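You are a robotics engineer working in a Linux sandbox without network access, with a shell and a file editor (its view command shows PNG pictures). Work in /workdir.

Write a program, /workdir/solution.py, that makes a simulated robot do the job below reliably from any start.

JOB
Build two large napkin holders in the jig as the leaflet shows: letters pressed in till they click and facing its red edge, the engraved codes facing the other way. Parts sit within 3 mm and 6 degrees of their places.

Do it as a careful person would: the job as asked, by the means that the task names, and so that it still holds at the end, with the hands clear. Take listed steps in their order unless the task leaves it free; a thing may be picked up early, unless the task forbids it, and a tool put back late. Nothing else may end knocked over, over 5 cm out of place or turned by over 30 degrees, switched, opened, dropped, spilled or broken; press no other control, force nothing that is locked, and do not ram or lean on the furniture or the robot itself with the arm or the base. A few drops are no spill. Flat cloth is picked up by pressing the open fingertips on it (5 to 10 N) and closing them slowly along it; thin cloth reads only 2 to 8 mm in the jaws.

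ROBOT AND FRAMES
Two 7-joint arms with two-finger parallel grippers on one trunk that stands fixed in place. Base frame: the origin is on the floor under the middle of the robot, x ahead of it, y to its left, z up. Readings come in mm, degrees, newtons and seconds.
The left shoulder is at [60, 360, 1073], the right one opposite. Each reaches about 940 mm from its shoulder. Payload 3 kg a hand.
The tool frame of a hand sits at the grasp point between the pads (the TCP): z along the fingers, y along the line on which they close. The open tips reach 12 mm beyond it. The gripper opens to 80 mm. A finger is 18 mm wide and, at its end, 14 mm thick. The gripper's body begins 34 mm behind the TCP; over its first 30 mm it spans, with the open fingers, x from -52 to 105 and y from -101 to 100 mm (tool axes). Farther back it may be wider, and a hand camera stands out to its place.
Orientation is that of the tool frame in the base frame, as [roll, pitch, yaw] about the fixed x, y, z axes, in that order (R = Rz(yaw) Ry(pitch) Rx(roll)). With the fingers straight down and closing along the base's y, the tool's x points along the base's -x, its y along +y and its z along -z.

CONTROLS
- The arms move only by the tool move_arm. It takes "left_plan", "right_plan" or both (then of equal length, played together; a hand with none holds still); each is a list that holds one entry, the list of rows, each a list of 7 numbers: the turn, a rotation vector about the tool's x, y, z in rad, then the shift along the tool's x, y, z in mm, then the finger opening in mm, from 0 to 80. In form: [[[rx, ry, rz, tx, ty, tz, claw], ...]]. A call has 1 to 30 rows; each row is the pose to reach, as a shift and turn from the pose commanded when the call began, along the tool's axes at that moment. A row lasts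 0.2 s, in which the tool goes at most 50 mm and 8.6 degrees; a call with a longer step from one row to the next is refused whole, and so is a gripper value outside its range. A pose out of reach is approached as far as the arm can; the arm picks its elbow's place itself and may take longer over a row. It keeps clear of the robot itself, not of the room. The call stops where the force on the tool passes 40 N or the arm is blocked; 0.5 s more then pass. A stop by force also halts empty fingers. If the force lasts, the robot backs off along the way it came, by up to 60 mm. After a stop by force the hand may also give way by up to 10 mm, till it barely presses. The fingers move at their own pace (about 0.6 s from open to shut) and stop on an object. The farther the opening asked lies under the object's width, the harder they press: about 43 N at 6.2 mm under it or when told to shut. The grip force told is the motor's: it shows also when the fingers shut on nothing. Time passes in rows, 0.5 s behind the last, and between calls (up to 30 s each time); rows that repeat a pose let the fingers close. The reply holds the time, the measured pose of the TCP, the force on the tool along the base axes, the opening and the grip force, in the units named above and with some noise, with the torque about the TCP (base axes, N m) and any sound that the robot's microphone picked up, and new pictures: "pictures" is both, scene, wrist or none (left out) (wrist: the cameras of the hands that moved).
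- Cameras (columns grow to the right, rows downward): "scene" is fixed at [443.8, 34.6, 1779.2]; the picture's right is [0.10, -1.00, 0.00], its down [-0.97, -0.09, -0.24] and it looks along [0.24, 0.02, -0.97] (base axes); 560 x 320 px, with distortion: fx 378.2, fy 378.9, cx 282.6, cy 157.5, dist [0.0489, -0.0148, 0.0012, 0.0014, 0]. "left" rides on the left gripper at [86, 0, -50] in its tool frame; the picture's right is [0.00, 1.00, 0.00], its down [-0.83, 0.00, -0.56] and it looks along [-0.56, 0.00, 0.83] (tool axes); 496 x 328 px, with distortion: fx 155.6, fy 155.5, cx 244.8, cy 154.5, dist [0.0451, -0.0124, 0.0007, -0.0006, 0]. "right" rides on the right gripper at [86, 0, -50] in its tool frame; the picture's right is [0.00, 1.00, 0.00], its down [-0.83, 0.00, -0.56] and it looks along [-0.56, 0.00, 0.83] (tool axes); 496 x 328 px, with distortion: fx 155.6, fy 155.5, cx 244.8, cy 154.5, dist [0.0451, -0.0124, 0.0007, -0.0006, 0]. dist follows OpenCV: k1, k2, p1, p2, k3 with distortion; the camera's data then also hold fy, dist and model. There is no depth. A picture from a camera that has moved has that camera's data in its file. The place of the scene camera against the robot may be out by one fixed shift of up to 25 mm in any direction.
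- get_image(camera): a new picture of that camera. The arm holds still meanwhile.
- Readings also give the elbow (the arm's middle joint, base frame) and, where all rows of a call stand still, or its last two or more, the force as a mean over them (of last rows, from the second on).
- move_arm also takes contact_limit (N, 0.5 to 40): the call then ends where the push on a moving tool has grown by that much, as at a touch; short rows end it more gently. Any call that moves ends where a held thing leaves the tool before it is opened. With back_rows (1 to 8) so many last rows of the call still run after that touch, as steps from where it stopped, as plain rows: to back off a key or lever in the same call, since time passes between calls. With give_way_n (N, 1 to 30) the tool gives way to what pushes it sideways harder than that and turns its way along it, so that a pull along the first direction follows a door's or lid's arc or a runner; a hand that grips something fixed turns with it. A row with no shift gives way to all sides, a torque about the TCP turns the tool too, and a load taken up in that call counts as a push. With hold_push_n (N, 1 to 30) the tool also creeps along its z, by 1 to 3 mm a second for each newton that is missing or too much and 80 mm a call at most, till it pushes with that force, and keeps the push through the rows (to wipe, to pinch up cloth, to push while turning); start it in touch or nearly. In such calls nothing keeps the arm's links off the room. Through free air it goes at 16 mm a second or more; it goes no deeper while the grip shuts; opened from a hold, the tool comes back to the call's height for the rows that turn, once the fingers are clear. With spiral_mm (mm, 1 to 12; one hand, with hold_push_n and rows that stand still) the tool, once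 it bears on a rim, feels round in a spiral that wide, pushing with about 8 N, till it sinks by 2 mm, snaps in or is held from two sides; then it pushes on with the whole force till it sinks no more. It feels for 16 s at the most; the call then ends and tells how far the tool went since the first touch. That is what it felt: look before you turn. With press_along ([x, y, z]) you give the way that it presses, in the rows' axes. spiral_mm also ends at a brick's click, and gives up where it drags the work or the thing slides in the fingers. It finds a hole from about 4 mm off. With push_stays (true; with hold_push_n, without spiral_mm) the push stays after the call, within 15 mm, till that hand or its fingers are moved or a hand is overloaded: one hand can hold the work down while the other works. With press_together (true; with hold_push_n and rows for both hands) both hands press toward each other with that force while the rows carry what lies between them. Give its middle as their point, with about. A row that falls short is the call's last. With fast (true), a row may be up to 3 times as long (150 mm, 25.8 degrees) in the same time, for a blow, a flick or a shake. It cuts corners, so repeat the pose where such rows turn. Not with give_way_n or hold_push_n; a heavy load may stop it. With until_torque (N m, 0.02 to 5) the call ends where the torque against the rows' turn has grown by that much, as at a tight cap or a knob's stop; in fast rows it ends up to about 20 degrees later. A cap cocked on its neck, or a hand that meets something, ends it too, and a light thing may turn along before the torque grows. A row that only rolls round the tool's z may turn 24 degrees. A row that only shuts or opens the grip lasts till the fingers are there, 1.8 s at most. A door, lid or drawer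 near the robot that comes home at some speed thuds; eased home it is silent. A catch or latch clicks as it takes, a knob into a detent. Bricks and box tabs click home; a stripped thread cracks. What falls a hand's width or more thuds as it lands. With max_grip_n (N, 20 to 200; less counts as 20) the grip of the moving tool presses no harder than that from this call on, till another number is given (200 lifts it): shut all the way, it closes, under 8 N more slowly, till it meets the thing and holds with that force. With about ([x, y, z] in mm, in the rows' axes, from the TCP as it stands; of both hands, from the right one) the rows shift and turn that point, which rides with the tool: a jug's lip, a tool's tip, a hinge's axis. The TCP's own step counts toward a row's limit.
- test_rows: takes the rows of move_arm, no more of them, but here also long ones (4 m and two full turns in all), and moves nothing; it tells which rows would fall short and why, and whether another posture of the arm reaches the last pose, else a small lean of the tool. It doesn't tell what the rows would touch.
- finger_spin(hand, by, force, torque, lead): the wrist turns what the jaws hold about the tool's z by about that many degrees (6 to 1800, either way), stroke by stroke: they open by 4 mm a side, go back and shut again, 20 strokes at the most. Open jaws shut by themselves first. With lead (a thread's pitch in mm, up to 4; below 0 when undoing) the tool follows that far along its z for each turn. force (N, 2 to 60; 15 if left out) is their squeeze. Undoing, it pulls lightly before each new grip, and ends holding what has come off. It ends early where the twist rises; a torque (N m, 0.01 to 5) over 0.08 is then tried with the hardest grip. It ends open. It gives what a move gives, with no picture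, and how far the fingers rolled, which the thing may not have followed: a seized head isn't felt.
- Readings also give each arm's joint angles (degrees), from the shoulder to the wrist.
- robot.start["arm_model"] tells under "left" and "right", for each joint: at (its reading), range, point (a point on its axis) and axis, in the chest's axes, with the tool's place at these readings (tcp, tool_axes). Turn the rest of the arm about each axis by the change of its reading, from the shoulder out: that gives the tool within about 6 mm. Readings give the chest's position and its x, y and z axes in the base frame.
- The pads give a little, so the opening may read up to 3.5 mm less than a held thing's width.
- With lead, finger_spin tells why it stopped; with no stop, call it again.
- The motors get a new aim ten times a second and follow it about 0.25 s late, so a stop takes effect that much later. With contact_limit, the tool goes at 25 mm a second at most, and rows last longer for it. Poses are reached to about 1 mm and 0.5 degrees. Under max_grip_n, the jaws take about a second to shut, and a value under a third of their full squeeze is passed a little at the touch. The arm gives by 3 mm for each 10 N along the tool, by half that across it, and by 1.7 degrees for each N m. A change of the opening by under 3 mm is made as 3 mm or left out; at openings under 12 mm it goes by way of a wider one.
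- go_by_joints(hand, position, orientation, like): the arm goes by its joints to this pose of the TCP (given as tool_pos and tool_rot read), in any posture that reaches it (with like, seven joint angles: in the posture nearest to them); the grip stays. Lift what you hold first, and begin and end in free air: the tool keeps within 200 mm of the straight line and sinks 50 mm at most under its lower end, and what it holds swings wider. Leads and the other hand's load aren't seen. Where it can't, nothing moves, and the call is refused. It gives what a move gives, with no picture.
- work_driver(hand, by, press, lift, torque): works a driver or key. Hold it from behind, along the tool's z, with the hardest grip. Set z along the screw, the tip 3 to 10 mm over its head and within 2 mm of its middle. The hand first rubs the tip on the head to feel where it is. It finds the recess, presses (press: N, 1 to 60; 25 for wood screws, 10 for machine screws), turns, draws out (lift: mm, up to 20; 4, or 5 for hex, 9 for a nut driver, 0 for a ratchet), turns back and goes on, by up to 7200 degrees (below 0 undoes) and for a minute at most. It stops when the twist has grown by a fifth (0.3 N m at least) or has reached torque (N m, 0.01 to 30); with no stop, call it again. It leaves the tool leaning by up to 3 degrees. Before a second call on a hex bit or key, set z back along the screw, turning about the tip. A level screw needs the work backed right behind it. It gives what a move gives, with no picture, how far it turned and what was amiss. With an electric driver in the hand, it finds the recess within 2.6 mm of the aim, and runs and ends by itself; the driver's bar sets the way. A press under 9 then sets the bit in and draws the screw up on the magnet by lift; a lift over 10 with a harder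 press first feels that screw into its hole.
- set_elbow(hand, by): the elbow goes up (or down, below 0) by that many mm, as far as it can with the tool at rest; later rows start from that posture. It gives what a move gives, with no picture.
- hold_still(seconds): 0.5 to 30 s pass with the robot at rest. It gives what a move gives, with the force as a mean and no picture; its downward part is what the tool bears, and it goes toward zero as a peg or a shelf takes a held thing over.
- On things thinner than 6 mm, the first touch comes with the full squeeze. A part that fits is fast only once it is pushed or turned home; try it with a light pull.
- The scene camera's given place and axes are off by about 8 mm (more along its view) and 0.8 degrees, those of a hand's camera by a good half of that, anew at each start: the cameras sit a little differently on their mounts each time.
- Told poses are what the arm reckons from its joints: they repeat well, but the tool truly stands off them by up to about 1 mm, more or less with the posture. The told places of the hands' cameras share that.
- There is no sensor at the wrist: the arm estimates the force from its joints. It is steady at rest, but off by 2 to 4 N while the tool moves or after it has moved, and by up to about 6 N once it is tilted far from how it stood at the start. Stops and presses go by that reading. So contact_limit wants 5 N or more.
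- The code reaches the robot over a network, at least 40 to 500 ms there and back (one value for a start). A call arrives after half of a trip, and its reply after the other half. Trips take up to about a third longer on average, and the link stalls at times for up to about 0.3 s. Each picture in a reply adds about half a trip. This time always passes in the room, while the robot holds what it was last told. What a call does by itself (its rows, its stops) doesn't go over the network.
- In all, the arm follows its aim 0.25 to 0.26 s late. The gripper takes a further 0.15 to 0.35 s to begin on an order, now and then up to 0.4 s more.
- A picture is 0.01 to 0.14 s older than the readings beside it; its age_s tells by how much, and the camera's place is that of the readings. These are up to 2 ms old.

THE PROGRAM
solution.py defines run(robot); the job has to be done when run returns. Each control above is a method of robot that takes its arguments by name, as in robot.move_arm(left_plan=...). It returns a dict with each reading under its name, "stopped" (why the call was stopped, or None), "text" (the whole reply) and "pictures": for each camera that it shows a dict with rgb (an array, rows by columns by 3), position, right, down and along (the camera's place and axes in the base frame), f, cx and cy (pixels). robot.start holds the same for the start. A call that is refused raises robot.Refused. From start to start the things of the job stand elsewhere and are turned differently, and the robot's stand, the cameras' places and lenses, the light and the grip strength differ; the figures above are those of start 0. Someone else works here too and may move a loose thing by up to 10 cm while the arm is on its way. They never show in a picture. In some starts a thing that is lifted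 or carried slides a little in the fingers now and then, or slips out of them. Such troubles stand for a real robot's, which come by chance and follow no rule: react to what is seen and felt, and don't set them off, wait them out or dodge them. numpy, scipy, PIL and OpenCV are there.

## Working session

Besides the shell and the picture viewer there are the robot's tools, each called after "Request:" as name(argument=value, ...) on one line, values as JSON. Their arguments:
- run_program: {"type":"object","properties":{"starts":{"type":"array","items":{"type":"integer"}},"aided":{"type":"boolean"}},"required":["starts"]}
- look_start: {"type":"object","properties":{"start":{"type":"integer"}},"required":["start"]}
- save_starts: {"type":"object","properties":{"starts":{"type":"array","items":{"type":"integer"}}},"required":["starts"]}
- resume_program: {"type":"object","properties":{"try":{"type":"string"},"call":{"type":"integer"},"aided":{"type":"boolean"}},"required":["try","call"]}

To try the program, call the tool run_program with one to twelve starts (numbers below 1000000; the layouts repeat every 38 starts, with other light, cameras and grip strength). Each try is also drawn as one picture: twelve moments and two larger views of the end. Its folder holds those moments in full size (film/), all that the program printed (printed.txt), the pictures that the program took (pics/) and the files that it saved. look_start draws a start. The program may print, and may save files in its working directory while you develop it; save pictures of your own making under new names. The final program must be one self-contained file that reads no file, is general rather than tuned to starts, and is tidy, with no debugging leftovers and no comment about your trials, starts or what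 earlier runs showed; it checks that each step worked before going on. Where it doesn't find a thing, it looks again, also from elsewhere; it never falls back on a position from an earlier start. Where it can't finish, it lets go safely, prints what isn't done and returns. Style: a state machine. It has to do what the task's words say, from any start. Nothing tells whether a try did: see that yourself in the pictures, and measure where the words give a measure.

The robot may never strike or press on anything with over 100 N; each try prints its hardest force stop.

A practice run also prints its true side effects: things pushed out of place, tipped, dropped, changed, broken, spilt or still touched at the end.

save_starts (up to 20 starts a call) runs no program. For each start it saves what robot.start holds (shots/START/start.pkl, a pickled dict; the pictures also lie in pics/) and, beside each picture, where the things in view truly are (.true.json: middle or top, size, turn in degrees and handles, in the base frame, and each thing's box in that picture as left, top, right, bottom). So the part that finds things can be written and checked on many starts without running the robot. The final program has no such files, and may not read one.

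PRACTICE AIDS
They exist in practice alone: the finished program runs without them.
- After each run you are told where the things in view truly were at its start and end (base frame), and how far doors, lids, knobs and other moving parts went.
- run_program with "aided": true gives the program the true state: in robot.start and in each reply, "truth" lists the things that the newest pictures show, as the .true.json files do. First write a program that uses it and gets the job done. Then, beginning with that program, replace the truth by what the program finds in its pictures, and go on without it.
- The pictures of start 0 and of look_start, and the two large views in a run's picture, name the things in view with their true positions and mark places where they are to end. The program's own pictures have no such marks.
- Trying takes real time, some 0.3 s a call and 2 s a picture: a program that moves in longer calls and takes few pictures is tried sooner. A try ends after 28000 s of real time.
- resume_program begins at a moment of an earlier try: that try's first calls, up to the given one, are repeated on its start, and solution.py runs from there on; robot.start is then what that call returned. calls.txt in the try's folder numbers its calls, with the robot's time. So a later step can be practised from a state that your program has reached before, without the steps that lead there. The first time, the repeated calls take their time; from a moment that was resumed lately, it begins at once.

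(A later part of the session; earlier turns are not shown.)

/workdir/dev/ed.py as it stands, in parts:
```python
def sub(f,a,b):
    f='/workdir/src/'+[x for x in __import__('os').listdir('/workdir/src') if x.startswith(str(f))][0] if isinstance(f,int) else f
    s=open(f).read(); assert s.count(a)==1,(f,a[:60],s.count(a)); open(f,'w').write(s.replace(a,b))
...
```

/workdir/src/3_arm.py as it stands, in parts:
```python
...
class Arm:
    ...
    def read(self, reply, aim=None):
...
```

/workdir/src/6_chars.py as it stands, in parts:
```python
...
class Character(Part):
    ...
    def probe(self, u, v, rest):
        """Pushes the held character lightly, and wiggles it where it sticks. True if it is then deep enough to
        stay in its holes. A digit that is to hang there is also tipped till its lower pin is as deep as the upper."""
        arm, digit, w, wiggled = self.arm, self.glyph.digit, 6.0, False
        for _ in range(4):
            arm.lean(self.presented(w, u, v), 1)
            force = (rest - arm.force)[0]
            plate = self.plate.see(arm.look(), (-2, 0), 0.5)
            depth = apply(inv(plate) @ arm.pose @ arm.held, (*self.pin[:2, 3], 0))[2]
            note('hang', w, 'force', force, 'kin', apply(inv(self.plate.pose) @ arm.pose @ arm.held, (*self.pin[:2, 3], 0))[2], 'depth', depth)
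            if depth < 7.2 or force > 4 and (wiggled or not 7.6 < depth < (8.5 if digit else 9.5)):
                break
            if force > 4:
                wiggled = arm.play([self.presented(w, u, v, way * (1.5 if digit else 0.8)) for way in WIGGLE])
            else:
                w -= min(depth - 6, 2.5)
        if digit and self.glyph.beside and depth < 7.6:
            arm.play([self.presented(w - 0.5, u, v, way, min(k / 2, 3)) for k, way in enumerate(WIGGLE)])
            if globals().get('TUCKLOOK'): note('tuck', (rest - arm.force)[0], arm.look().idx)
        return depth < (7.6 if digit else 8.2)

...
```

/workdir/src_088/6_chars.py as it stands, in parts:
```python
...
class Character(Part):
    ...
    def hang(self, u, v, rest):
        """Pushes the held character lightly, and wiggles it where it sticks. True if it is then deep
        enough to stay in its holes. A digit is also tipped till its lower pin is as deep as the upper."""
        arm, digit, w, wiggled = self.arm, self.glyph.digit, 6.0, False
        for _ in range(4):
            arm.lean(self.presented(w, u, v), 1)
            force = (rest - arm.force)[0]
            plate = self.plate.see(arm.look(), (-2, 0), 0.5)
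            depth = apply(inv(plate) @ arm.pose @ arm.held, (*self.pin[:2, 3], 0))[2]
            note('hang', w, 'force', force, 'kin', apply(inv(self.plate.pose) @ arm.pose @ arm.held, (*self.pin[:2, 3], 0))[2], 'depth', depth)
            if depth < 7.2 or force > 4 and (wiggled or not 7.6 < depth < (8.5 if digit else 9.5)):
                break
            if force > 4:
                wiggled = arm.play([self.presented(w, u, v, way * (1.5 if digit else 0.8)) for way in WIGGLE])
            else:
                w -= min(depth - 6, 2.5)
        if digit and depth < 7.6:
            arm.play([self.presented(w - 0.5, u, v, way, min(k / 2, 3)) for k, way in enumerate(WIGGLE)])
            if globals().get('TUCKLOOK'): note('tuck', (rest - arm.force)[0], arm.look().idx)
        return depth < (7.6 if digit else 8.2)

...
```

```bash
cd /workdir; python3 dev/sum1.py 089 | grep -v "^  [a-z_0-9KN]*: |[0-9]*(0.0,0.2)[^|<!]*$" | cut -c1-330; python3 dev/sum1.py 089 all | grep "first_8: \|_K: " | awk '{print $1,$3,$4,$5,$6,$7,$8,$9}' | sed 's/^[a-z]*_//' | sort | awk '{printf "%s; ", $0}' | cut -c1-1500
```

```text
## 089_start117 
  right_first_8: |104(0.0,0.2) 2N 6.6 P27- <105 INST it did not click> L0.5
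  end 2089 s Both napkin holders are built.
## 089_start119 
  end 1914 s Both napkin holders are built.
## 089_start125 
  end 2051 s Both napkin holders are built.
## 089_start126 
  end 2103 s Both napkin holders are built.
## 089_start127 
  left_last_8: <80 TAKE the left hand did not get hold of it>
  left_last_8: <82 FIND it is not where it was expected>
  S:left_last_8: X.08 M85l16(-53,-198,12) L1.2 / X.17
  left_N: |108(0.0,0.2) 1N 6.8 P20- P23- P20- <109 INST it did not click>
  S:left_N: l X.96 X.98 M119r74(-219,-201,19) L0.5 / l X.02 M127l9(-61,-141,12) L0.4 / X.10
  end 2981 s Both napkin holders are built.
## 089_start135 
  right_N: |132(0.0,0.2) -1N 7.5 0N 8.0 4N 7.8 7N 8.4 |137(0.0,-1.0) 4N 10.5 7N 10.7 |140(0.0,1.4) 2N 10.0 4N 8.8 5N 8.4 |144(0.0,-2.2) 4N 10.4 |146(0.0,2.6) 5N 10.3 |148(0.0,-3.4) 3N 10.1 7N 10.0 |151(1.2,0.2) 2N 7.3 3N 7.3 4N 7.6 4N 7.6 P18c
  end 2405 s Both napkin holders are built.
## 089_start140 
  left_foot: !lost <43 INST slip left hand>
  S:left_foot: l X.11 M50l11E !lost <51 REST slip left hand> / l X.13 M58l11E !lost <59 REST slip left hand> / l X.02 M66l11E !lost <66 REST slip left hand> / l X.01 M73l18E d <77 INST it does not lie flat in its pocket>
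  right_first_8: |95(0.0,0.2) 2N 7.3 4N 6.5 P29- <97 INST it did not click> L-0.3
  right_last_8: !lost <116 INST slip right hand>
  S:right_last_8: l X.12 M123r130(219,-224,-7) L-0.0 / X.10 M127l69(219,-211,7) L-0.2 / X.10 M131r15(53,-198,12) L0.4 / X.16
  S:left_foot: X.00 NUDGE / X.98
  left_engraved_plate: !lost <209 TAKE slip left hand>
  S:left_engraved_plate: l X.87 M218r47(-105,-184,55) L0.0 / l X.18 M226r12E i
  end 3655 s Both napkin holders are built.
## 089_start145 
  end 2247 s Both napkin holders are built.
## 089_start155 
  end 2343 s Both napkin holders are built.
## 089_start157 
  left_5: <76 INST it has slid in the fingers> L0.5
  left_K: !lost <99 INST slip left hand>
  S:left_K: l X.10 M106l31(-141,-130,12) !40 N <106 REST slip left hand> / l X.11 M113l23(-141,-130,12) L3.8 / X.10 M117r19(-141,-130,12) L1.6 / X.09
  right_5: |148(0.0,0.2) 5N 9.0 |150(0.0,-1.0) 7N 9.0 |152(0.0,1.4) 4N 8.5 1N 7.2 P13c
  left_engraved_plate: !lost <177 TAKE slip left hand>
  S:left_engraved_plate: l X.13 M186l37(-105,-152,11) L2.2 / X.16 u u M190r13E !lost <191 REST slip right hand> / l X.14 M198r12E i
  end 2947 s Both napkin holders are built.
## 089_start163 
  right_first_8: |107(0.0,0.2) 6N 8.6 |109(0.0,-1.0) 8N 9.3 |111(0.0,1.4) 6N 8.8 |113(0.0,-2.2) 6N 9.5 |115(0.0,2.6) 8N 9.8 |117(0.0,-3.4) 8N 9.7 |119(1.2,0.2) 8N 8.9 |121(-1.2,0.2) 8N 9.4 <122 INST its pins did not find their holes> L0.2
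  right_5: |137(0.0,0.2) 5N 9.2 |139(0.0,-1.0) 4N 6.5 P14c
  end 2537 s Both napkin holders are built.
## 089_start164 
  end 2170 s Both napkin holders are built.
K: -0N 8.1 2N 8.4 2N 6.6 P18c; K: 0N 7.5 2N 7.6 5N 6.3 P18c; K: 0N 8.3 3N 7.0 P15c  ; K: 1N 6.8 P18c    ; K: 1N 7.3 3N 7.2 P19c  ; K: 1N 7.4 3N 7.5 5N 7.7 7N; K: 1N 7.5 1N 6.3 P18c  ; K: 1N 7.8 2N 7.2 P17c  ; K: 1N 8.1 4N 6.9 P18c  ; K: 1N 8.5 4N 8.0 5N 6.2 P17c; K: 1N 8.7 4N 7.5 3N 6.6 P16c; K: 2N 4.7 P20c    ; K: 2N 7.5 2N 7.0 P19c  ; K: 2N 7.5 3N 8.1 6N 8.3 5N; K: 2N 7.9 4N 6.1 P15c  ; K: 2N 8.1 2N 6.9 P20c  ; K: 2N 8.1 3N 6.4 P14c  ; K: 2N 8.9 2N 7.2 3N 7.2 P13c; K: 2N 9.0 2N 7.5 4N 7.6 P16c; K: 2N 9.3 4N 8.2 1N 7.4 4N; K: 3N 7.0 P23c    ; K: 3N 9.7 4N 7.3 4N 7.3 6N; K: 4N 8.8 1N 7.8 4N 7.7 6N; K: 5N 7.7 0N 6.5 P16c  ; K: <99 INST slip left hand>  ; S:left_K: X.10 M106l31(-141,-130,12) !40 N <106 REST slip; first_8: -0N 6.5 P15c    ; first_8: -0N 6.5 P19c    ; first_8: -0N 6.6 P13c    ; first_8: -0N 6.9 P13c    ; first_8: -0N 7.5 1N 6.3 P9c  ; first_8: 0N 6.5 P13c    ; first_8: 0N 6.6 P16c    ; first_8: 0N 7.3 2N 6.5 P15c  ; first_8: 1N 5.9 P14c    ; first_8: 1N 6.5 P16c    ; first_8: 1N 6.6 P14c    ; first_8: 1N 6.7 P14c    ; first_8: 1N 6.8 P17c    ; first_8: 1N 7.3 1N 6.6 P13c  ; first_8: 2N 6.5 P14c    ; first_8: 2N 6.5 P16c    ; first_8: 2N 6.6 P27- <105 INST it did; first_8: 2N 6.7 P14c    ; first_8: 2N 6.7 P14c    ; first_8: 2N 6.7 P18c    ; first_8: 2N 6.9 P15c    ; first_8: 2N 7.3 4N 6.5 P29- <97 INST; first_8: 3N 6.0 P15c    ; first_8: 3N 6.6 P12c    ; first_8: 4N 6.5 P16c    ; first_8: 4N 8.2 1N 6.3 P18c  ; first_8: 6N 8.6 |109(0.0,-1.0) 8N 9.3 |111(0.0,1.4) 6N
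```

```bash
cd /workdir; p(){ awk -v k="$2" -v N=$3 'index($0,k){f=1} f&&n++<N' runs/$1/notes.txt | cut -c1-150 | grep -v "joints\|== "; echo; }; p 089_start117 FIND:right_first_8 42;  p 089_start163 FIND:right_first_8 30; grep -A22 "its pins did not find" runs/089_start163/notes.txt | grep "in hand\|exam\|find" | cut -c1-150
```

```text
[696,100] find right first 8 [-0.13  0.35  0.12  0.21 -0.07  0.13] 0.91 0
[698,100] touch -0.02 [0.1 0.1 9.6]
[705,100] grip [ 0.1  -0.18  0.28 -0.12 -0.3  -0.21]
[706,100] seize right first 8 17.90 19.25
[714,101] plate [-0.14  0.25  0.01 -0.26  0.9   0.07] 9 0.89
[719,102] plate [-0.11  0.29  0.03 -0.15  0.91  0.13] 9 0.76
[721,103] plate [ 0.46  0.34  0.01 -0.08  0.8   0.61] 9 0.69
[724,104] in hand [ 0.   0.2 -0.   0.2] 0.90 17.90
[724,104] plate [ 0.48  0.33 -0.07 -0.12  0.69  0.6 ] 9 0.68
[725,104] before 0 0.20 []
[728,105] plate [1.26 0.11 0.02 0.43 0.71 0.4 ] 6 0.68
[728,105] hang 6.00 force 2.10 kin 6.22 depth 6.64
[738,105] push 4 8 10 12 14 17 19 24 27 w -7.00   bent 1.3
[739,105] FAILED INSTALL right first 8 it did not click
[744,105] end []
[758,106] in hand [ 5.21 -0.18 -0.08  0.64 -2.84  1.1 ] 1.00
[763,106] laid 0.50 [2.2 1.3 3.5]
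[789,109] examine right first 8 [-1.06  2.52 -0.22  0.11 -0.06  0.06] 1.18 3
[803,111] find right first 8 [-0.04 -0.03  0.15 -0.16  0.03  0.17] 0.91 0

[707,103] find right first 8 [-0.35  0.39 -0.35 -0.13  0.17 -1.83] 0.88 0
[709,103] touch 0.14 [-2.9 -2.9  7.4]
[714,103] grip [-0.   -0.    0.17 -0.22  0.06  0.1 ]
[715,103] seize right first 8 17.80 19.25
[723,104] plate [ 0.14  0.05 -0.13 -0.55  0.95 -0.14] 8 0.94
[728,105] plate [ 0.6   0.17 -0.04 -0.35  0.57  0.39] 9 0.76
[730,106] plate [ 1.22  0.13 -0.   -0.41  0.59  0.92] 8 0.79
[733,107] in hand [-0.  -0.4  0.  -0. ] 0.91 17.80
[733,107] plate [ 0.36  0.18 -0.05 -0.26  0.51  0.2 ] 9 0.74
[734,107] before 0 0.20 []
[737,108] plate [ 0.34 -0.05 -0.14  0.1   0.37  0.17] 6 0.57
[737,108] hang 6.00 force 5.90 kin 8.47 depth 8.60
[740,109] in hand [ 0.  -0.4  0.  -0.2] 0.91 17.80
[740,109] plate [ 0.7   0.   -0.06  0.24  0.62  0.39] 9 0.71
[741,109] before 0 -1.00 []
[744,110] plate [-0.04 -0.06  0.04 -0.17  0.38 -0.35] 6 0.63
[744,110] hang 6.00 force 8.30 kin 8.66 depth 9.29
[747,111] in hand [ 0.  -0.4  0.   0.4] 0.92 17.80
[747,111] plate [ 0.56  0.01 -0.09 -0.26  0.43  0.16] 9 0.74
[748,111] before 0 1.40 []

[800,122] FAILED INSTALL right first 8 its pins did not find their holes
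[819,123] in hand [ -1.63   1.53 -12.03  -2.05   0.87   0.97] 0.37
[847,126] examine right first 8 [ 0.54 -1.02  0.03  0.    0.1   5.56] 1.15 3
[861,128] find right first 8 [-0.04 -0.28 -0.34 -0.1  -0.18  0.85] 0.91 0
```

```bash
cd /workdir; p(){ awk -v k="$2" -v N=$3 'index($0,k){f=1} f&&n++<N' runs/$1/notes.txt | cut -c1-170 | grep -v "joints\|== \|lead\|MOVE FAILED"; echo; }; p 089_start140 FIND:left_foot 92; p 089_start157 RESTOCK:left_K 14
```

```text
[236,41] find left foot [ 0.57 -0.28 -0.21 -0.11  0.08  0.04] 1.00 0
[243,42] find left foot [ 0.47  0.38 -0.28  0.04 -0.1  -0.35] 1.00 0
[247,42] seize left foot 57.00 58.00
[249,43] held [-0.19 -0.8   0.62  1.06  0.04 -0.1 ] 0.81
[250,43]   ! move_arm stopped in row 5 (left hand): the held thing left the tool; the commanded pose is now the measured one
[250,43] FAILED INSTALL left foot it slipped out of the left hand
[302,50] examine left foot [ 82.13 -42.56  -6.51  16.84  -0.1   -1.27] 1.11 3
[307,50] move left 58.00 7.47 11.23 [ -0. -14.  89.] [ 0. -8. 90.] [-95.  -2.  13.   8.   0.   0.] True
[314,50] above [-0.06 -0.    0.02  0.36  0.06  0.29]
[315,50] beside [-0.06  0.26 -0.67] [-1.5 -0.4  1.3]
[316,50] seize left foot 57.60 58.00
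[318,51] in hand [ 2.92 -0.   -0.2   0.01 -0.36  0.64] 0.76
[319,51]   ! move_arm stopped in row 4 (left hand): the held thing left the tool; the commanded pose is now the measured one
[319,51] FAILED RESTOCK left foot it slipped out of the left hand
[368,58] examine left foot [ 77.71 -41.27  -5.5   14.16   3.54 -14.4 ] 1.13 3
[373,58] move left 58.00 3.31 10.87 [ -3. -11.  75.] [-4. -8. 90.] [-95.  -2.  15.   8.   0.   0.] True
[380,58] above [ 0.13  0.01 -0.03  0.26 -0.13  0.16]
[381,58] beside [ 0.08  0.28 -0.88] [ 0.8 -0.5  1. ]
[382,58] seize left foot 57.80 58.00
[384,59] in hand [ 2.87 -0.01  0.02 -0.36 -0.47  0.62] 0.79
[387,59]   ! move_arm heard: thud | stopped in row 4 (left hand): the held thing left the tool; the commanded pose is now the measured one
[387,59] FAILED RESTOCK left foot it slipped out of the left hand
[439,66] examine left foot [219.51 204.62  -1.89   6.04  -0.17   1.59] 1.02 3
[444,66] move left 58.00 7.26 11.43 [-32.  -4.  91.] [-32.  -1.  90.] [-95.  -0.  10.   1.   0.   0.] True
[451,66] above [ 0.02 -0.15  0.04  0.05 -0.29  0.08]
[452,66] beside [-0.29 -0.   -0.61] [ 0.5 -1.9  0.1]
[453,66] seize left foot 57.40 58.00
[454,66]   ! move_arm stopped in row 5 (left hand): the held thing left the tool; the commanded pose is now the measured one
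[454,66] FAILED RESTOCK left foot it slipped out of the left hand
[506,73] examine left foot [219.14 205.46  -2.25   6.07  -0.2    1.02] 1.01 3
[511,73] move left 58.00 14.28 18.43 [-32.  -3.  90.] [-32.  -1.  90.] [-95.  -0.  10.   1.   0.   0.] True
[518,73] above [-0.13  0.03  0.24  0.15 -0.34  0.18]
[519,73] beside [-0.02  0.13 -0.44] [ 1.4 -0.6  1.5]
[520,73] seize left foot 57.40 58.00
[522,74] in hand [ 3.41  0.25 -0.88 -1.79  1.25  0.77] 0.68
[524,75] held [-5.42 -1.31  1.05  3.48  0.37 -0.01] 0.51
[526,76] held [-6.83 -6.33  0.67 -0.29  0.64  5.22] 0.38
[528,76] down 8.50 0.00 2.50 3.71 [ 1.1 -0.4  8.4]
[536,77] find left foot [13.9   4.29  6.6  -0.36 -0.16 -5.25] 1.00 0
[536,77] FAILED INSTALL left foot it does not lie flat in its pocket
[547,78] find right foot [-0.82  0.   -0.59 -0.08  0.03  0.02] 0.95 0
[554,79] find right foot [ 0.12 -0.8  -0.24 -0.05  0.01  0.15] 0.94 0
[558,79] seize right foot 57.20 58.00
[560,80] held [ 0.14 -0.63  1.23  0.42 -0.03 -0.3 ] 0.87
[563,81] held [-0.1  -0.02 -0.12 -0.05 -0.03  0.04] 0.76
[565,81] down 1.00 0.00 0.00 4.30 [-7.4 -1.1 12.2]
[567,81] down 1.00 -1.20 0.00 0.80 [-0.3 -1.2  9.1]

[758,106] move left 58.86 24.16 31.37 [ 24. -21.  49.] [ 37. -10.  75.] [-141. -130.   12.    0.    0.   -0.] False
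[765,106] above [-0.01 -0.    0.01 -0.53  0.05  0.24]
[766,106] beside [-0.17 -0.17 -0.48] [0.3 0.9 1.7]
[767,106]   ! move_arm stopped in row 1 (left hand): the force on the tool passed its limit at 40 N (the readings are from after the stop); the commanded pose is now the 
[767,106] seize left K 53.80 58.86
[770,106] FAILED RESTOCK left K it slipped out of the left hand
```

```bash
cd /workdir; cat > /tmp/e6.py <<'E'
exec(open('/workdir/dev/ed.py').read())
sub(6,"        if digit and self.glyph.beside and depth < 7.6:","        if digit and depth < 7.6:")
sub(6,"""        stay in its holes. A digit that is to hang there is also tipped till its lower pin is as deep as the upper.""","""        stay in its holes. A digit is also tipped till its lower pin is as deep as the upper.""")
E
python3 /tmp/e6.py; cut -c1-170 src/1_geometry.py | sed -n 1,160p; sed -n 128,290p src/2_vision.py
```

```text
"""Builds two napkin holders in the jig, each kit with the arm on its side.

Lengths are in mm and angles in degrees. Poses are 4 x 4 matrices. The frame of a part has u to
the right and v upward as one reads it, and w out of its face, in which the origin lies. The
jig's frame has u to the right, v away from the red edge and w up from the pockets' floor.
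"""
from collections import Counter
from contextlib import suppress
from dataclasses import dataclass
from enum import Enum, auto
from functools import lru_cache
from itertools import product

import cv2
import numpy as np
from scipy.ndimage import gaussian_filter1d, map_coordinates
from scipy.optimize import least_squares
from scipy.spatial.distance import cdist
from scipy.spatial.transform import Rotation


# ---------------------------------------------------------------- poses

def shift(x=0.0, y=0.0, z=0.0):
    pose = np.eye(4)
    pose[:3, 3] = x, y, z
    return pose


def turn(axes, degrees):
    pose = np.eye(4)
    pose[:3, :3] = Rotation.from_euler(axes, degrees, degrees=True).as_matrix()
    return pose


def from_vector(vector):
    """The pose of a rotation vector in degrees followed by a shift."""
    pose = shift(*vector[3:6])
    pose[:3, :3] = cv2.Rodrigues(np.radians(vector[:3]))[0]
    return pose


def to_vector(pose):
    return np.r_[Rotation.from_matrix(pose[:3, :3]).as_rotvec(degrees=True), pose[:3, 3]]


inv = np.linalg.inv
UP = np.array([0.0, 0.0, 1.0])


def apply(pose, points):
    return np.asarray(points, float) @ pose[:3, :3].T + pose[:3, 3]


def gap(a, b):
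    """Distance and angle between two poses."""
    vector = to_vector(inv(a) @ b)
    return np.linalg.norm(vector[3:]), np.linalg.norm(vector[:3])


def raised(pose, by):
    return shift(z=by) @ pose


def at_height(pose, z):
    return raised(pose, z - pose[2, 3])


def placed(pose, point):
    return shift(*point - pose[:3, 3]) @ pose


def unit(vector):
    return vector / (np.linalg.norm(vector, axis=-1, keepdims=True) + 1e-12)


def angle_between(a, b):
    return np.degrees(np.arccos(np.clip(unit(a) @ unit(b), -1, 1)))


def aligned(pose, axis, direction):
    """The pose, turned the shortest way till that axis of it has the direction."""
    vector = unit(np.cross(pose[:3, axis], direction)) * angle_between(pose[:3, axis], direction)
    return placed(from_vector(np.r_[vector, 0, 0, 0]) @ pose, pose[:3, 3])


def heading(pose):
    return np.degrees(np.arctan2(pose[1, 0], pose[0, 0]))


def levelled(pose):
    return shift(*pose[:3, 3]) @ turn('z', heading(pose))


# ---------------------------------------------------------------- the parts

THICKNESS = 5.5                 # plates and characters
PIN_LENGTH = 4.5
FOOT_THICKNESS, FOOT_WIDTH = 9.0, 58.0
SLOT_U, SLOT_V, TAB_WIDTH = 42.0, 22.3, 27.0
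PLATE_TOP, SHOULDER, TAB_END = 55.9, -47.4, -55.9
POCKET_U, FENCE_HEIGHT = 95.0, 5.0


def box(u, v, width, height):
    """A rectangle, clockwise."""
    return [(u + a * width / 2, v + b * height / 2) for a, b in ((-1, 1), (1, 1), (1, -1), (-1, -1))]


def oval(u, v, half_width, half_height):
    """An ellipse, counter-clockwise."""
    return [(u + half_width * np.cos(a), v + half_height * np.sin(a)) for a in np.arange(12) * np.pi / 6]


def mirrored(half):
    """A clockwise outline from its right half."""
    return list(half) + [(-u, v) for u, v in reversed(half)]


class Shape:
    """A flat face: bright inside its clockwise outlines and dark inside the others.

    `channel` names the colour that it is bright in. With `bright_walls` its sides have that
    colour too, so that only the edges which face away from a camera tell where it is.
    """

    def __init__(self, outlines, step, holes=(), margin=4.0, channel='wood', bright_walls=False, thickness=THICKNESS):
        self.outlines = [np.array(outline, float) for outline in outlines]
        self.holes = np.array([(u, v, 0.0) for u, v in holes]).reshape(-1, 3)
        self.half = np.abs(np.vstack(self.outlines)).max(0)
        self.step, self.margin, self.channel, self.bright_walls = step, margin, channel, bright_walls
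        self.thickness = thickness
        self.flip = shift(0, 0, -thickness) @ turn('y', 180)        # from the face's frame to the back's, and back
        points, tangents = [], []
        for outline in self.outlines:
            for a, b in zip(outline, np.roll(outline, -1, 0)):
                length = np.linalg.norm(b - a)
                inset = 0.8 if length > 5 else 0.0
                count = max(1, round((length - 2 * inset) / step))
                for t in inset + (np.arange(count) + 0.5) / count * (length - 2 * inset):
                    points.append([*(a + (b - a) * t / length), 0.0])
                    tangents.append([*((b - a) / length), 0.0])
        self.points, self.tangents = np.array(points), np.array(tangents)

    def template(self, scale, angle):
        """The face as drawn at so many pixels a mm, and the mask of it and its margin."""
        outlines = [o @ turn('z', angle)[:2, :2].T * (scale, -scale) for o in self.outlines]
        half = np.ceil(np.abs(np.vstack(outlines)).max(0) + self.margin * scale).astype(int)
        size = 4 * (2 * half + 1)
        face = np.zeros(size[::-1], np.uint8)
        cv2.fillPoly(face, [np.round(4 * (o + half) + 1.5).astype(np.int32) for o in outlines], 255)
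        face = cv2.resize(face, None, fx=0.25, fy=0.25, interpolation=cv2.INTER_AREA)
        mask = np.zeros_like(face)
        hull = cv2.convexHull(np.round(np.vstack(outlines) + half).astype(np.int32))
        cv2.fillPoly(mask, [hull], 1)
        cv2.polylines(mask, [hull], True, 1, max(1, round(2 * self.margin * scale)))
        return face.astype(np.float32) / 255, mask.astype(np.float32)


PLATE_OUTLINE = mirrored([(63, PLATE_TOP), (69, 54.3), (73.4, 49.9), (75, 43.9), (75, SHOULDER),
    def facing(self, shape, pose):
        """How squarely the camera sees the shape's face, or below zero its back."""
        return unit(apply(inv(pose), self.pose[:3, 3]) + (0, 0, shape.thickness / 2))[2]

    def edges(self, shape, pose, reach, chosen):
        """Where the outline's points are seen: (points, pixels, normals, weights) and how many were sought."""
        behind = self.facing(shape, pose) < 0
        points = shape.points[chosen] - (0, 0, shape.thickness * behind)
        pixels = self.project(apply(pose, points))
        along = self.project(apply(pose, points + 0.5 * shape.tangents[chosen])) - pixels
        along /= np.linalg.norm(along, axis=1, keepdims=True) + 1e-9
        normals = np.c_[along[:, 1], -along[:, 0]] * (-1 if behind else 1)
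        offsets = np.arange(-reach - 1.5, reach + 1.51, 0.25)
        rays = pixels[:, None] + offsets[None, :, None] * normals[:, None]
        visible = self.sees(pixels) & self.sees(pixels - 2 * normals) & self.sees(pixels + normals) & ~self.screened(apply(pose, points))
        if shape.bright_walls:
            visible &= np.cross(shape.tangents[chosen], apply(inv(pose), self.pose[:3, 3]) - points)[:, 2] < 5
        image = getattr(self, shape.channel)
        profile = np.mean([map_coordinates(image, np.moveaxis((rays + d * along[:, None])[..., ::-1], 2, 0), order=1, mode='nearest')
                           for d in (-0.7, 0, 0.7)], 0)
        fall = -4 * gaussian_filter1d(profile, 2.2, axis=1, order=1, mode='nearest')
        peak = 6 + (fall * np.exp(-0.5 * (offsets / (1.2 * reach)) ** 2))[:, 6:-6].argmax(1)
        rows = np.arange(len(points))
        for _ in range(2):
            peak += np.sign(fall[rows, peak + 1] - fall[rows, peak - 1]).astype(int) * (
                np.maximum(fall[rows, peak + 1], fall[rows, peak - 1]) > fall[rows, peak])
        a, b, c = (fall[rows, peak + k] for k in (-1, 0, 1))
        offset = offsets[peak] + 0.125 * (c - a) / np.maximum(2 * b - a - c, 1e-6)
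        strong = max(np.percentile(b[visible], 75), 0.012) if visible.any() else 1.0
        found = visible & (b >= np.maximum(a, c)) & (b > max(0.012, 0.25 * strong))
        seen = pixels + offset[:, None] * normals
        return (points[found], seen[found], normals[found], np.minimum(b[found] / strong, 1)), visible.sum()

    def spots(self, points, pose, reach):
        """Where dark holes are seen, in the form of `edges`, as two marks each."""
        found, seen = [], []
        for point, pixel in zip(points, self.project(apply(pose, points))):
            radius = 1.6 * self.focal[0] / np.linalg.norm(apply(pose, point) - self.pose[:3, 3])
            n = int(reach + radius + 5)
            if not self.sees(pixel + np.array(box(0, 0, 2 * radius + 5, 2 * radius + 5))).all():
                continue
            corner = np.round(pixel) - n
            patch = cv2.getRectSubPix(self.light, (2 * n + 1, 2 * n + 1), tuple(np.round(pixel)))
            dark = 1 - patch / np.maximum(cv2.morphologyEx(cv2.GaussianBlur(patch, (0, 0), 0.7), cv2.MORPH_CLOSE, np.ones((int(radius + 3) * 2 + 1,) * 2)), 0.02)
            grid = np.dstack(np.meshgrid(np.arange(2 * n + 1), np.arange(2 * n + 1)))
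            smooth = cv2.GaussianBlur(dark, (0, 0), 0.5 * radius)
            at = grid.reshape(-1, 2)[(smooth * (np.linalg.norm(grid - n, axis=2) <= reach + 1)).argmax()]
            depth = dark[at[1], at[0]]
            if depth < 0.2:
                continue
            for _ in range(3):
                weight = np.clip(dark - 0.4 * depth, 0, None) * (np.linalg.norm(grid - at, axis=2) < radius + 2)
                at = (weight[..., None] * grid).sum((0, 1)) / weight.sum()
            found += [point] * 2
            seen += [corner + at] * 2
        return (np.reshape(found, (-1, 3)), np.reshape(seen, (-1, 2)), np.tile(np.eye(2), (len(found) // 2, 1)), np.full(len(found), 6.0))

    def match_holes(self, holes, guess, reach, spread):
        """The pose near the guess at which a pattern of holes falls on dark dots."""
        scale, half = 2.0, np.abs(holes[:, :2]).max(0) + reach + 8
        image, seen = self.flatten(self.light, guess, half, scale)
        around = cv2.morphologyEx(cv2.GaussianBlur(image, (0, 0), 1.0), cv2.MORPH_CLOSE, np.ones((17, 17)))
        dark = cv2.GaussianBlur(1 - image / np.maximum(around, 0.02), (0, 0), 1.6)
        dark -= np.max([cv2.morphologyEx(dark, cv2.MORPH_OPEN, bar) for bar in BARS], 0)
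        dark *= cv2.erode(seen.astype(np.uint8), np.ones((9, 9)))
        rows, columns = np.nonzero((dark == cv2.dilate(dark, np.ones((9, 9)))) & (dark > 0.08))
        if len(rows) < 3:
            return guess
        dots = np.c_[columns - image.shape[1] // 2, image.shape[0] // 2 - rows, 0 * rows] / scale
        worth = np.minimum(dark[rows, columns] / 0.25, 1)

        def merit(pose):
            return (worth * np.exp(-(cdist(apply(pose, holes), dots) / 3) ** 2)).max(1).sum()

        turned = [turn('z', angle) for angle in np.arange(-12, 13, 3)]
        tries = [shift(*(dot - hole)) @ pose for pose in turned for hole in apply(pose, holes) for dot in dots
                 if np.linalg.norm(dot - hole) <= reach]
        if not tries:
            return guess
        distances = cdist(apply(max(tries, key=merit), holes), dots)
        paired = distances.min(1) < 5
        pixels = self.project(apply(guess, dots[distances.argmin(1)[paired]]))
        x = np.zeros(6)
        for tolerance in (50.0, 2.0):
            x = solve(lambda x: (pixels - self.project(apply(guess @ from_vector(x), holes[paired]))).ravel(), np.ones(pixels.size), x, spread, tolerance)
        return guess @ from_vector(x)

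    def misses(self, marks, pose, camera=None):
        points, pixels, normals, _ = marks
        return ((pixels - self.project(apply(pose, points), camera)) * normals).sum(1)


def solve(misses, weights, start, spread, scale):
    """Robust least squares. `spread` is how far each unknown may be expected to lie from zero."""
    x, spread = np.array(start, float), np.asarray(spread, float)
    for _ in range(4):
        r = misses(x)
        slopes = np.array([(misses(x + step) - r) * 100 for step in np.eye(len(x)) / 100]).T
        w = weights / (1 + (r / scale) ** 2) ** 2 / 0.3 ** 2
        x -= np.linalg.solve(slopes.T @ (w[:, None] * slopes) + np.diag(spread ** -2), slopes.T @ (w * r) + x / spread ** 2)
    return x


FLAT = (0.02, 0.02, 10, 10, 10, 0.02)           # spreads: turns about and shifts along u, v, w
LYING = (0.15, 0.15, 10, 10, 10, 0.5)
FREE = (3, 3, 10, 10, 10, 4)


class Fit:
    """The pose of a shape from its edges and holes in views, and the share of them that agree."""

    def __init__(self, shape, views, guess, spread=LYING, reach=4.0, where=None, holes=None):
        chosen = np.ones(len(shape.points), bool) if where is None else where(shape.points, shape.tangents)
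        holes = shape.holes if holes is None else np.reshape(holes, (-1, 3))
        x = np.zeros(7)
        for r in [r for r in (10.0, 6.0, 4.0, 2.5) if r <= reach] + [1.5, 1.5]:
            pose = guess @ from_vector(x)
            edges, sought = zip(*(view.edges(shape, pose, r, chosen) for view in views))
            spots = [view.spots(holes[:len(holes) * (r <= 4)] - (0, 0, shape.thickness * (view.facing(shape, pose) < 0)), pose, r) for view in views]
            self.marks = [tuple(np.concatenate(pair) for pair in zip(e, s)) for e, s in zip(edges, spots)]
            is_edge = np.concatenate([np.r_[np.ones(len(e[0])), np.zeros(len(s[0]))] for e, s in zip(edges, spots)])

            def misses(x):
                pose = guess @ from_vector(x)
                return np.concatenate([view.misses(m, pose) for view, m in zip(views, self.marks)]) - x[6] * is_edge

            x = solve(misses, np.concatenate([m[3] for m in self.marks]), x, (*spread, 0.15), 0.5 * r)
        self.pose, self.bloom = guess @ from_vector(x), x[6]
        good = np.abs(misses(x)) < 0.7
        self.share = (good * is_edge).sum() / max(sum(sought), 0.3 * chosen.sum() * len(views), 1)
        self.holes = int((good * (1 - is_edge)).sum()) // 2
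        self.scatter = np.median(np.abs(misses(x))) if len(good) else np.inf


def calibrate(sightings, height=None):
    """The mount that makes views agree, the things' poses and the scatter in pixels that is left.

    `sightings` holds (shape, view, fit) of things that lie flat and still, at that height if it is
    known. Each view may also be a little off by itself, as the arm's told poses are.
    """
    poses = {shape: at_height(levelled(fit.pose), height or fit.pose[2, 3]) for shape, _, fit in sightings}
    views = list(dict.fromkeys(view for _, view, _ in sightings))

    def misses(x):
        mount, *errors = [from_vector(vector) for vector in x[1:].reshape(-1, 6)]
        things = {shape: pose @ error for (shape, pose), error in zip(poses.items(), errors)}
        cameras = {view: view.told @ error @ mount for view, error in zip(views, errors[len(poses):])}
        return np.concatenate([view.misses(fit.marks[0], things[shape], cameras[view]) for shape, view, fit in sightings]) - x[0]

    spread = (0.5,) + (0.4, 0.4, 0.4, 4, 4, 4) + (0.1, 0.1, 10, 10, 10, 0.1 if height else 10) * len(poses) + (0.07, 0.07, 0.07, 0.35, 0.35, 0.35) * len(views)
    x = np.zeros(len(spread))
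    for scale in (20.0, 0.7):
        x = solve(misses, 0.2 * np.concatenate([fit.marks[0][3] for *_, fit in sightings]), x, spread, scale)
    mount, *errors = [from_vector(vector) for vector in x[1:].reshape(-1, 6)]
    return mount, {shape: pose @ error for (shape, pose), error in zip(poses.items(), errors)}, np.median(np.abs(misses(x)))
```

```bash
cd /workdir; python3 dev/final.py; rm -rf src_090; cp -r src src_090; cp solution.py clean_090.py; grep -n "note\|truth\|globals\|open(" solution.py | cut -c1-140
```

```text
unused arg in signs {'pose', 'views'}
unused arg in entries {'grasp'}
once: restock
once: inspect
once: finish
once: survey
once: recover
undefined: set() lines 2388 longest 161
1120:        """Whether the view from above shows the plate in its slots. If so, its pose is noted."""
1553:        """Checks that the character is still near where it was gripped, and notes where it is."""
```

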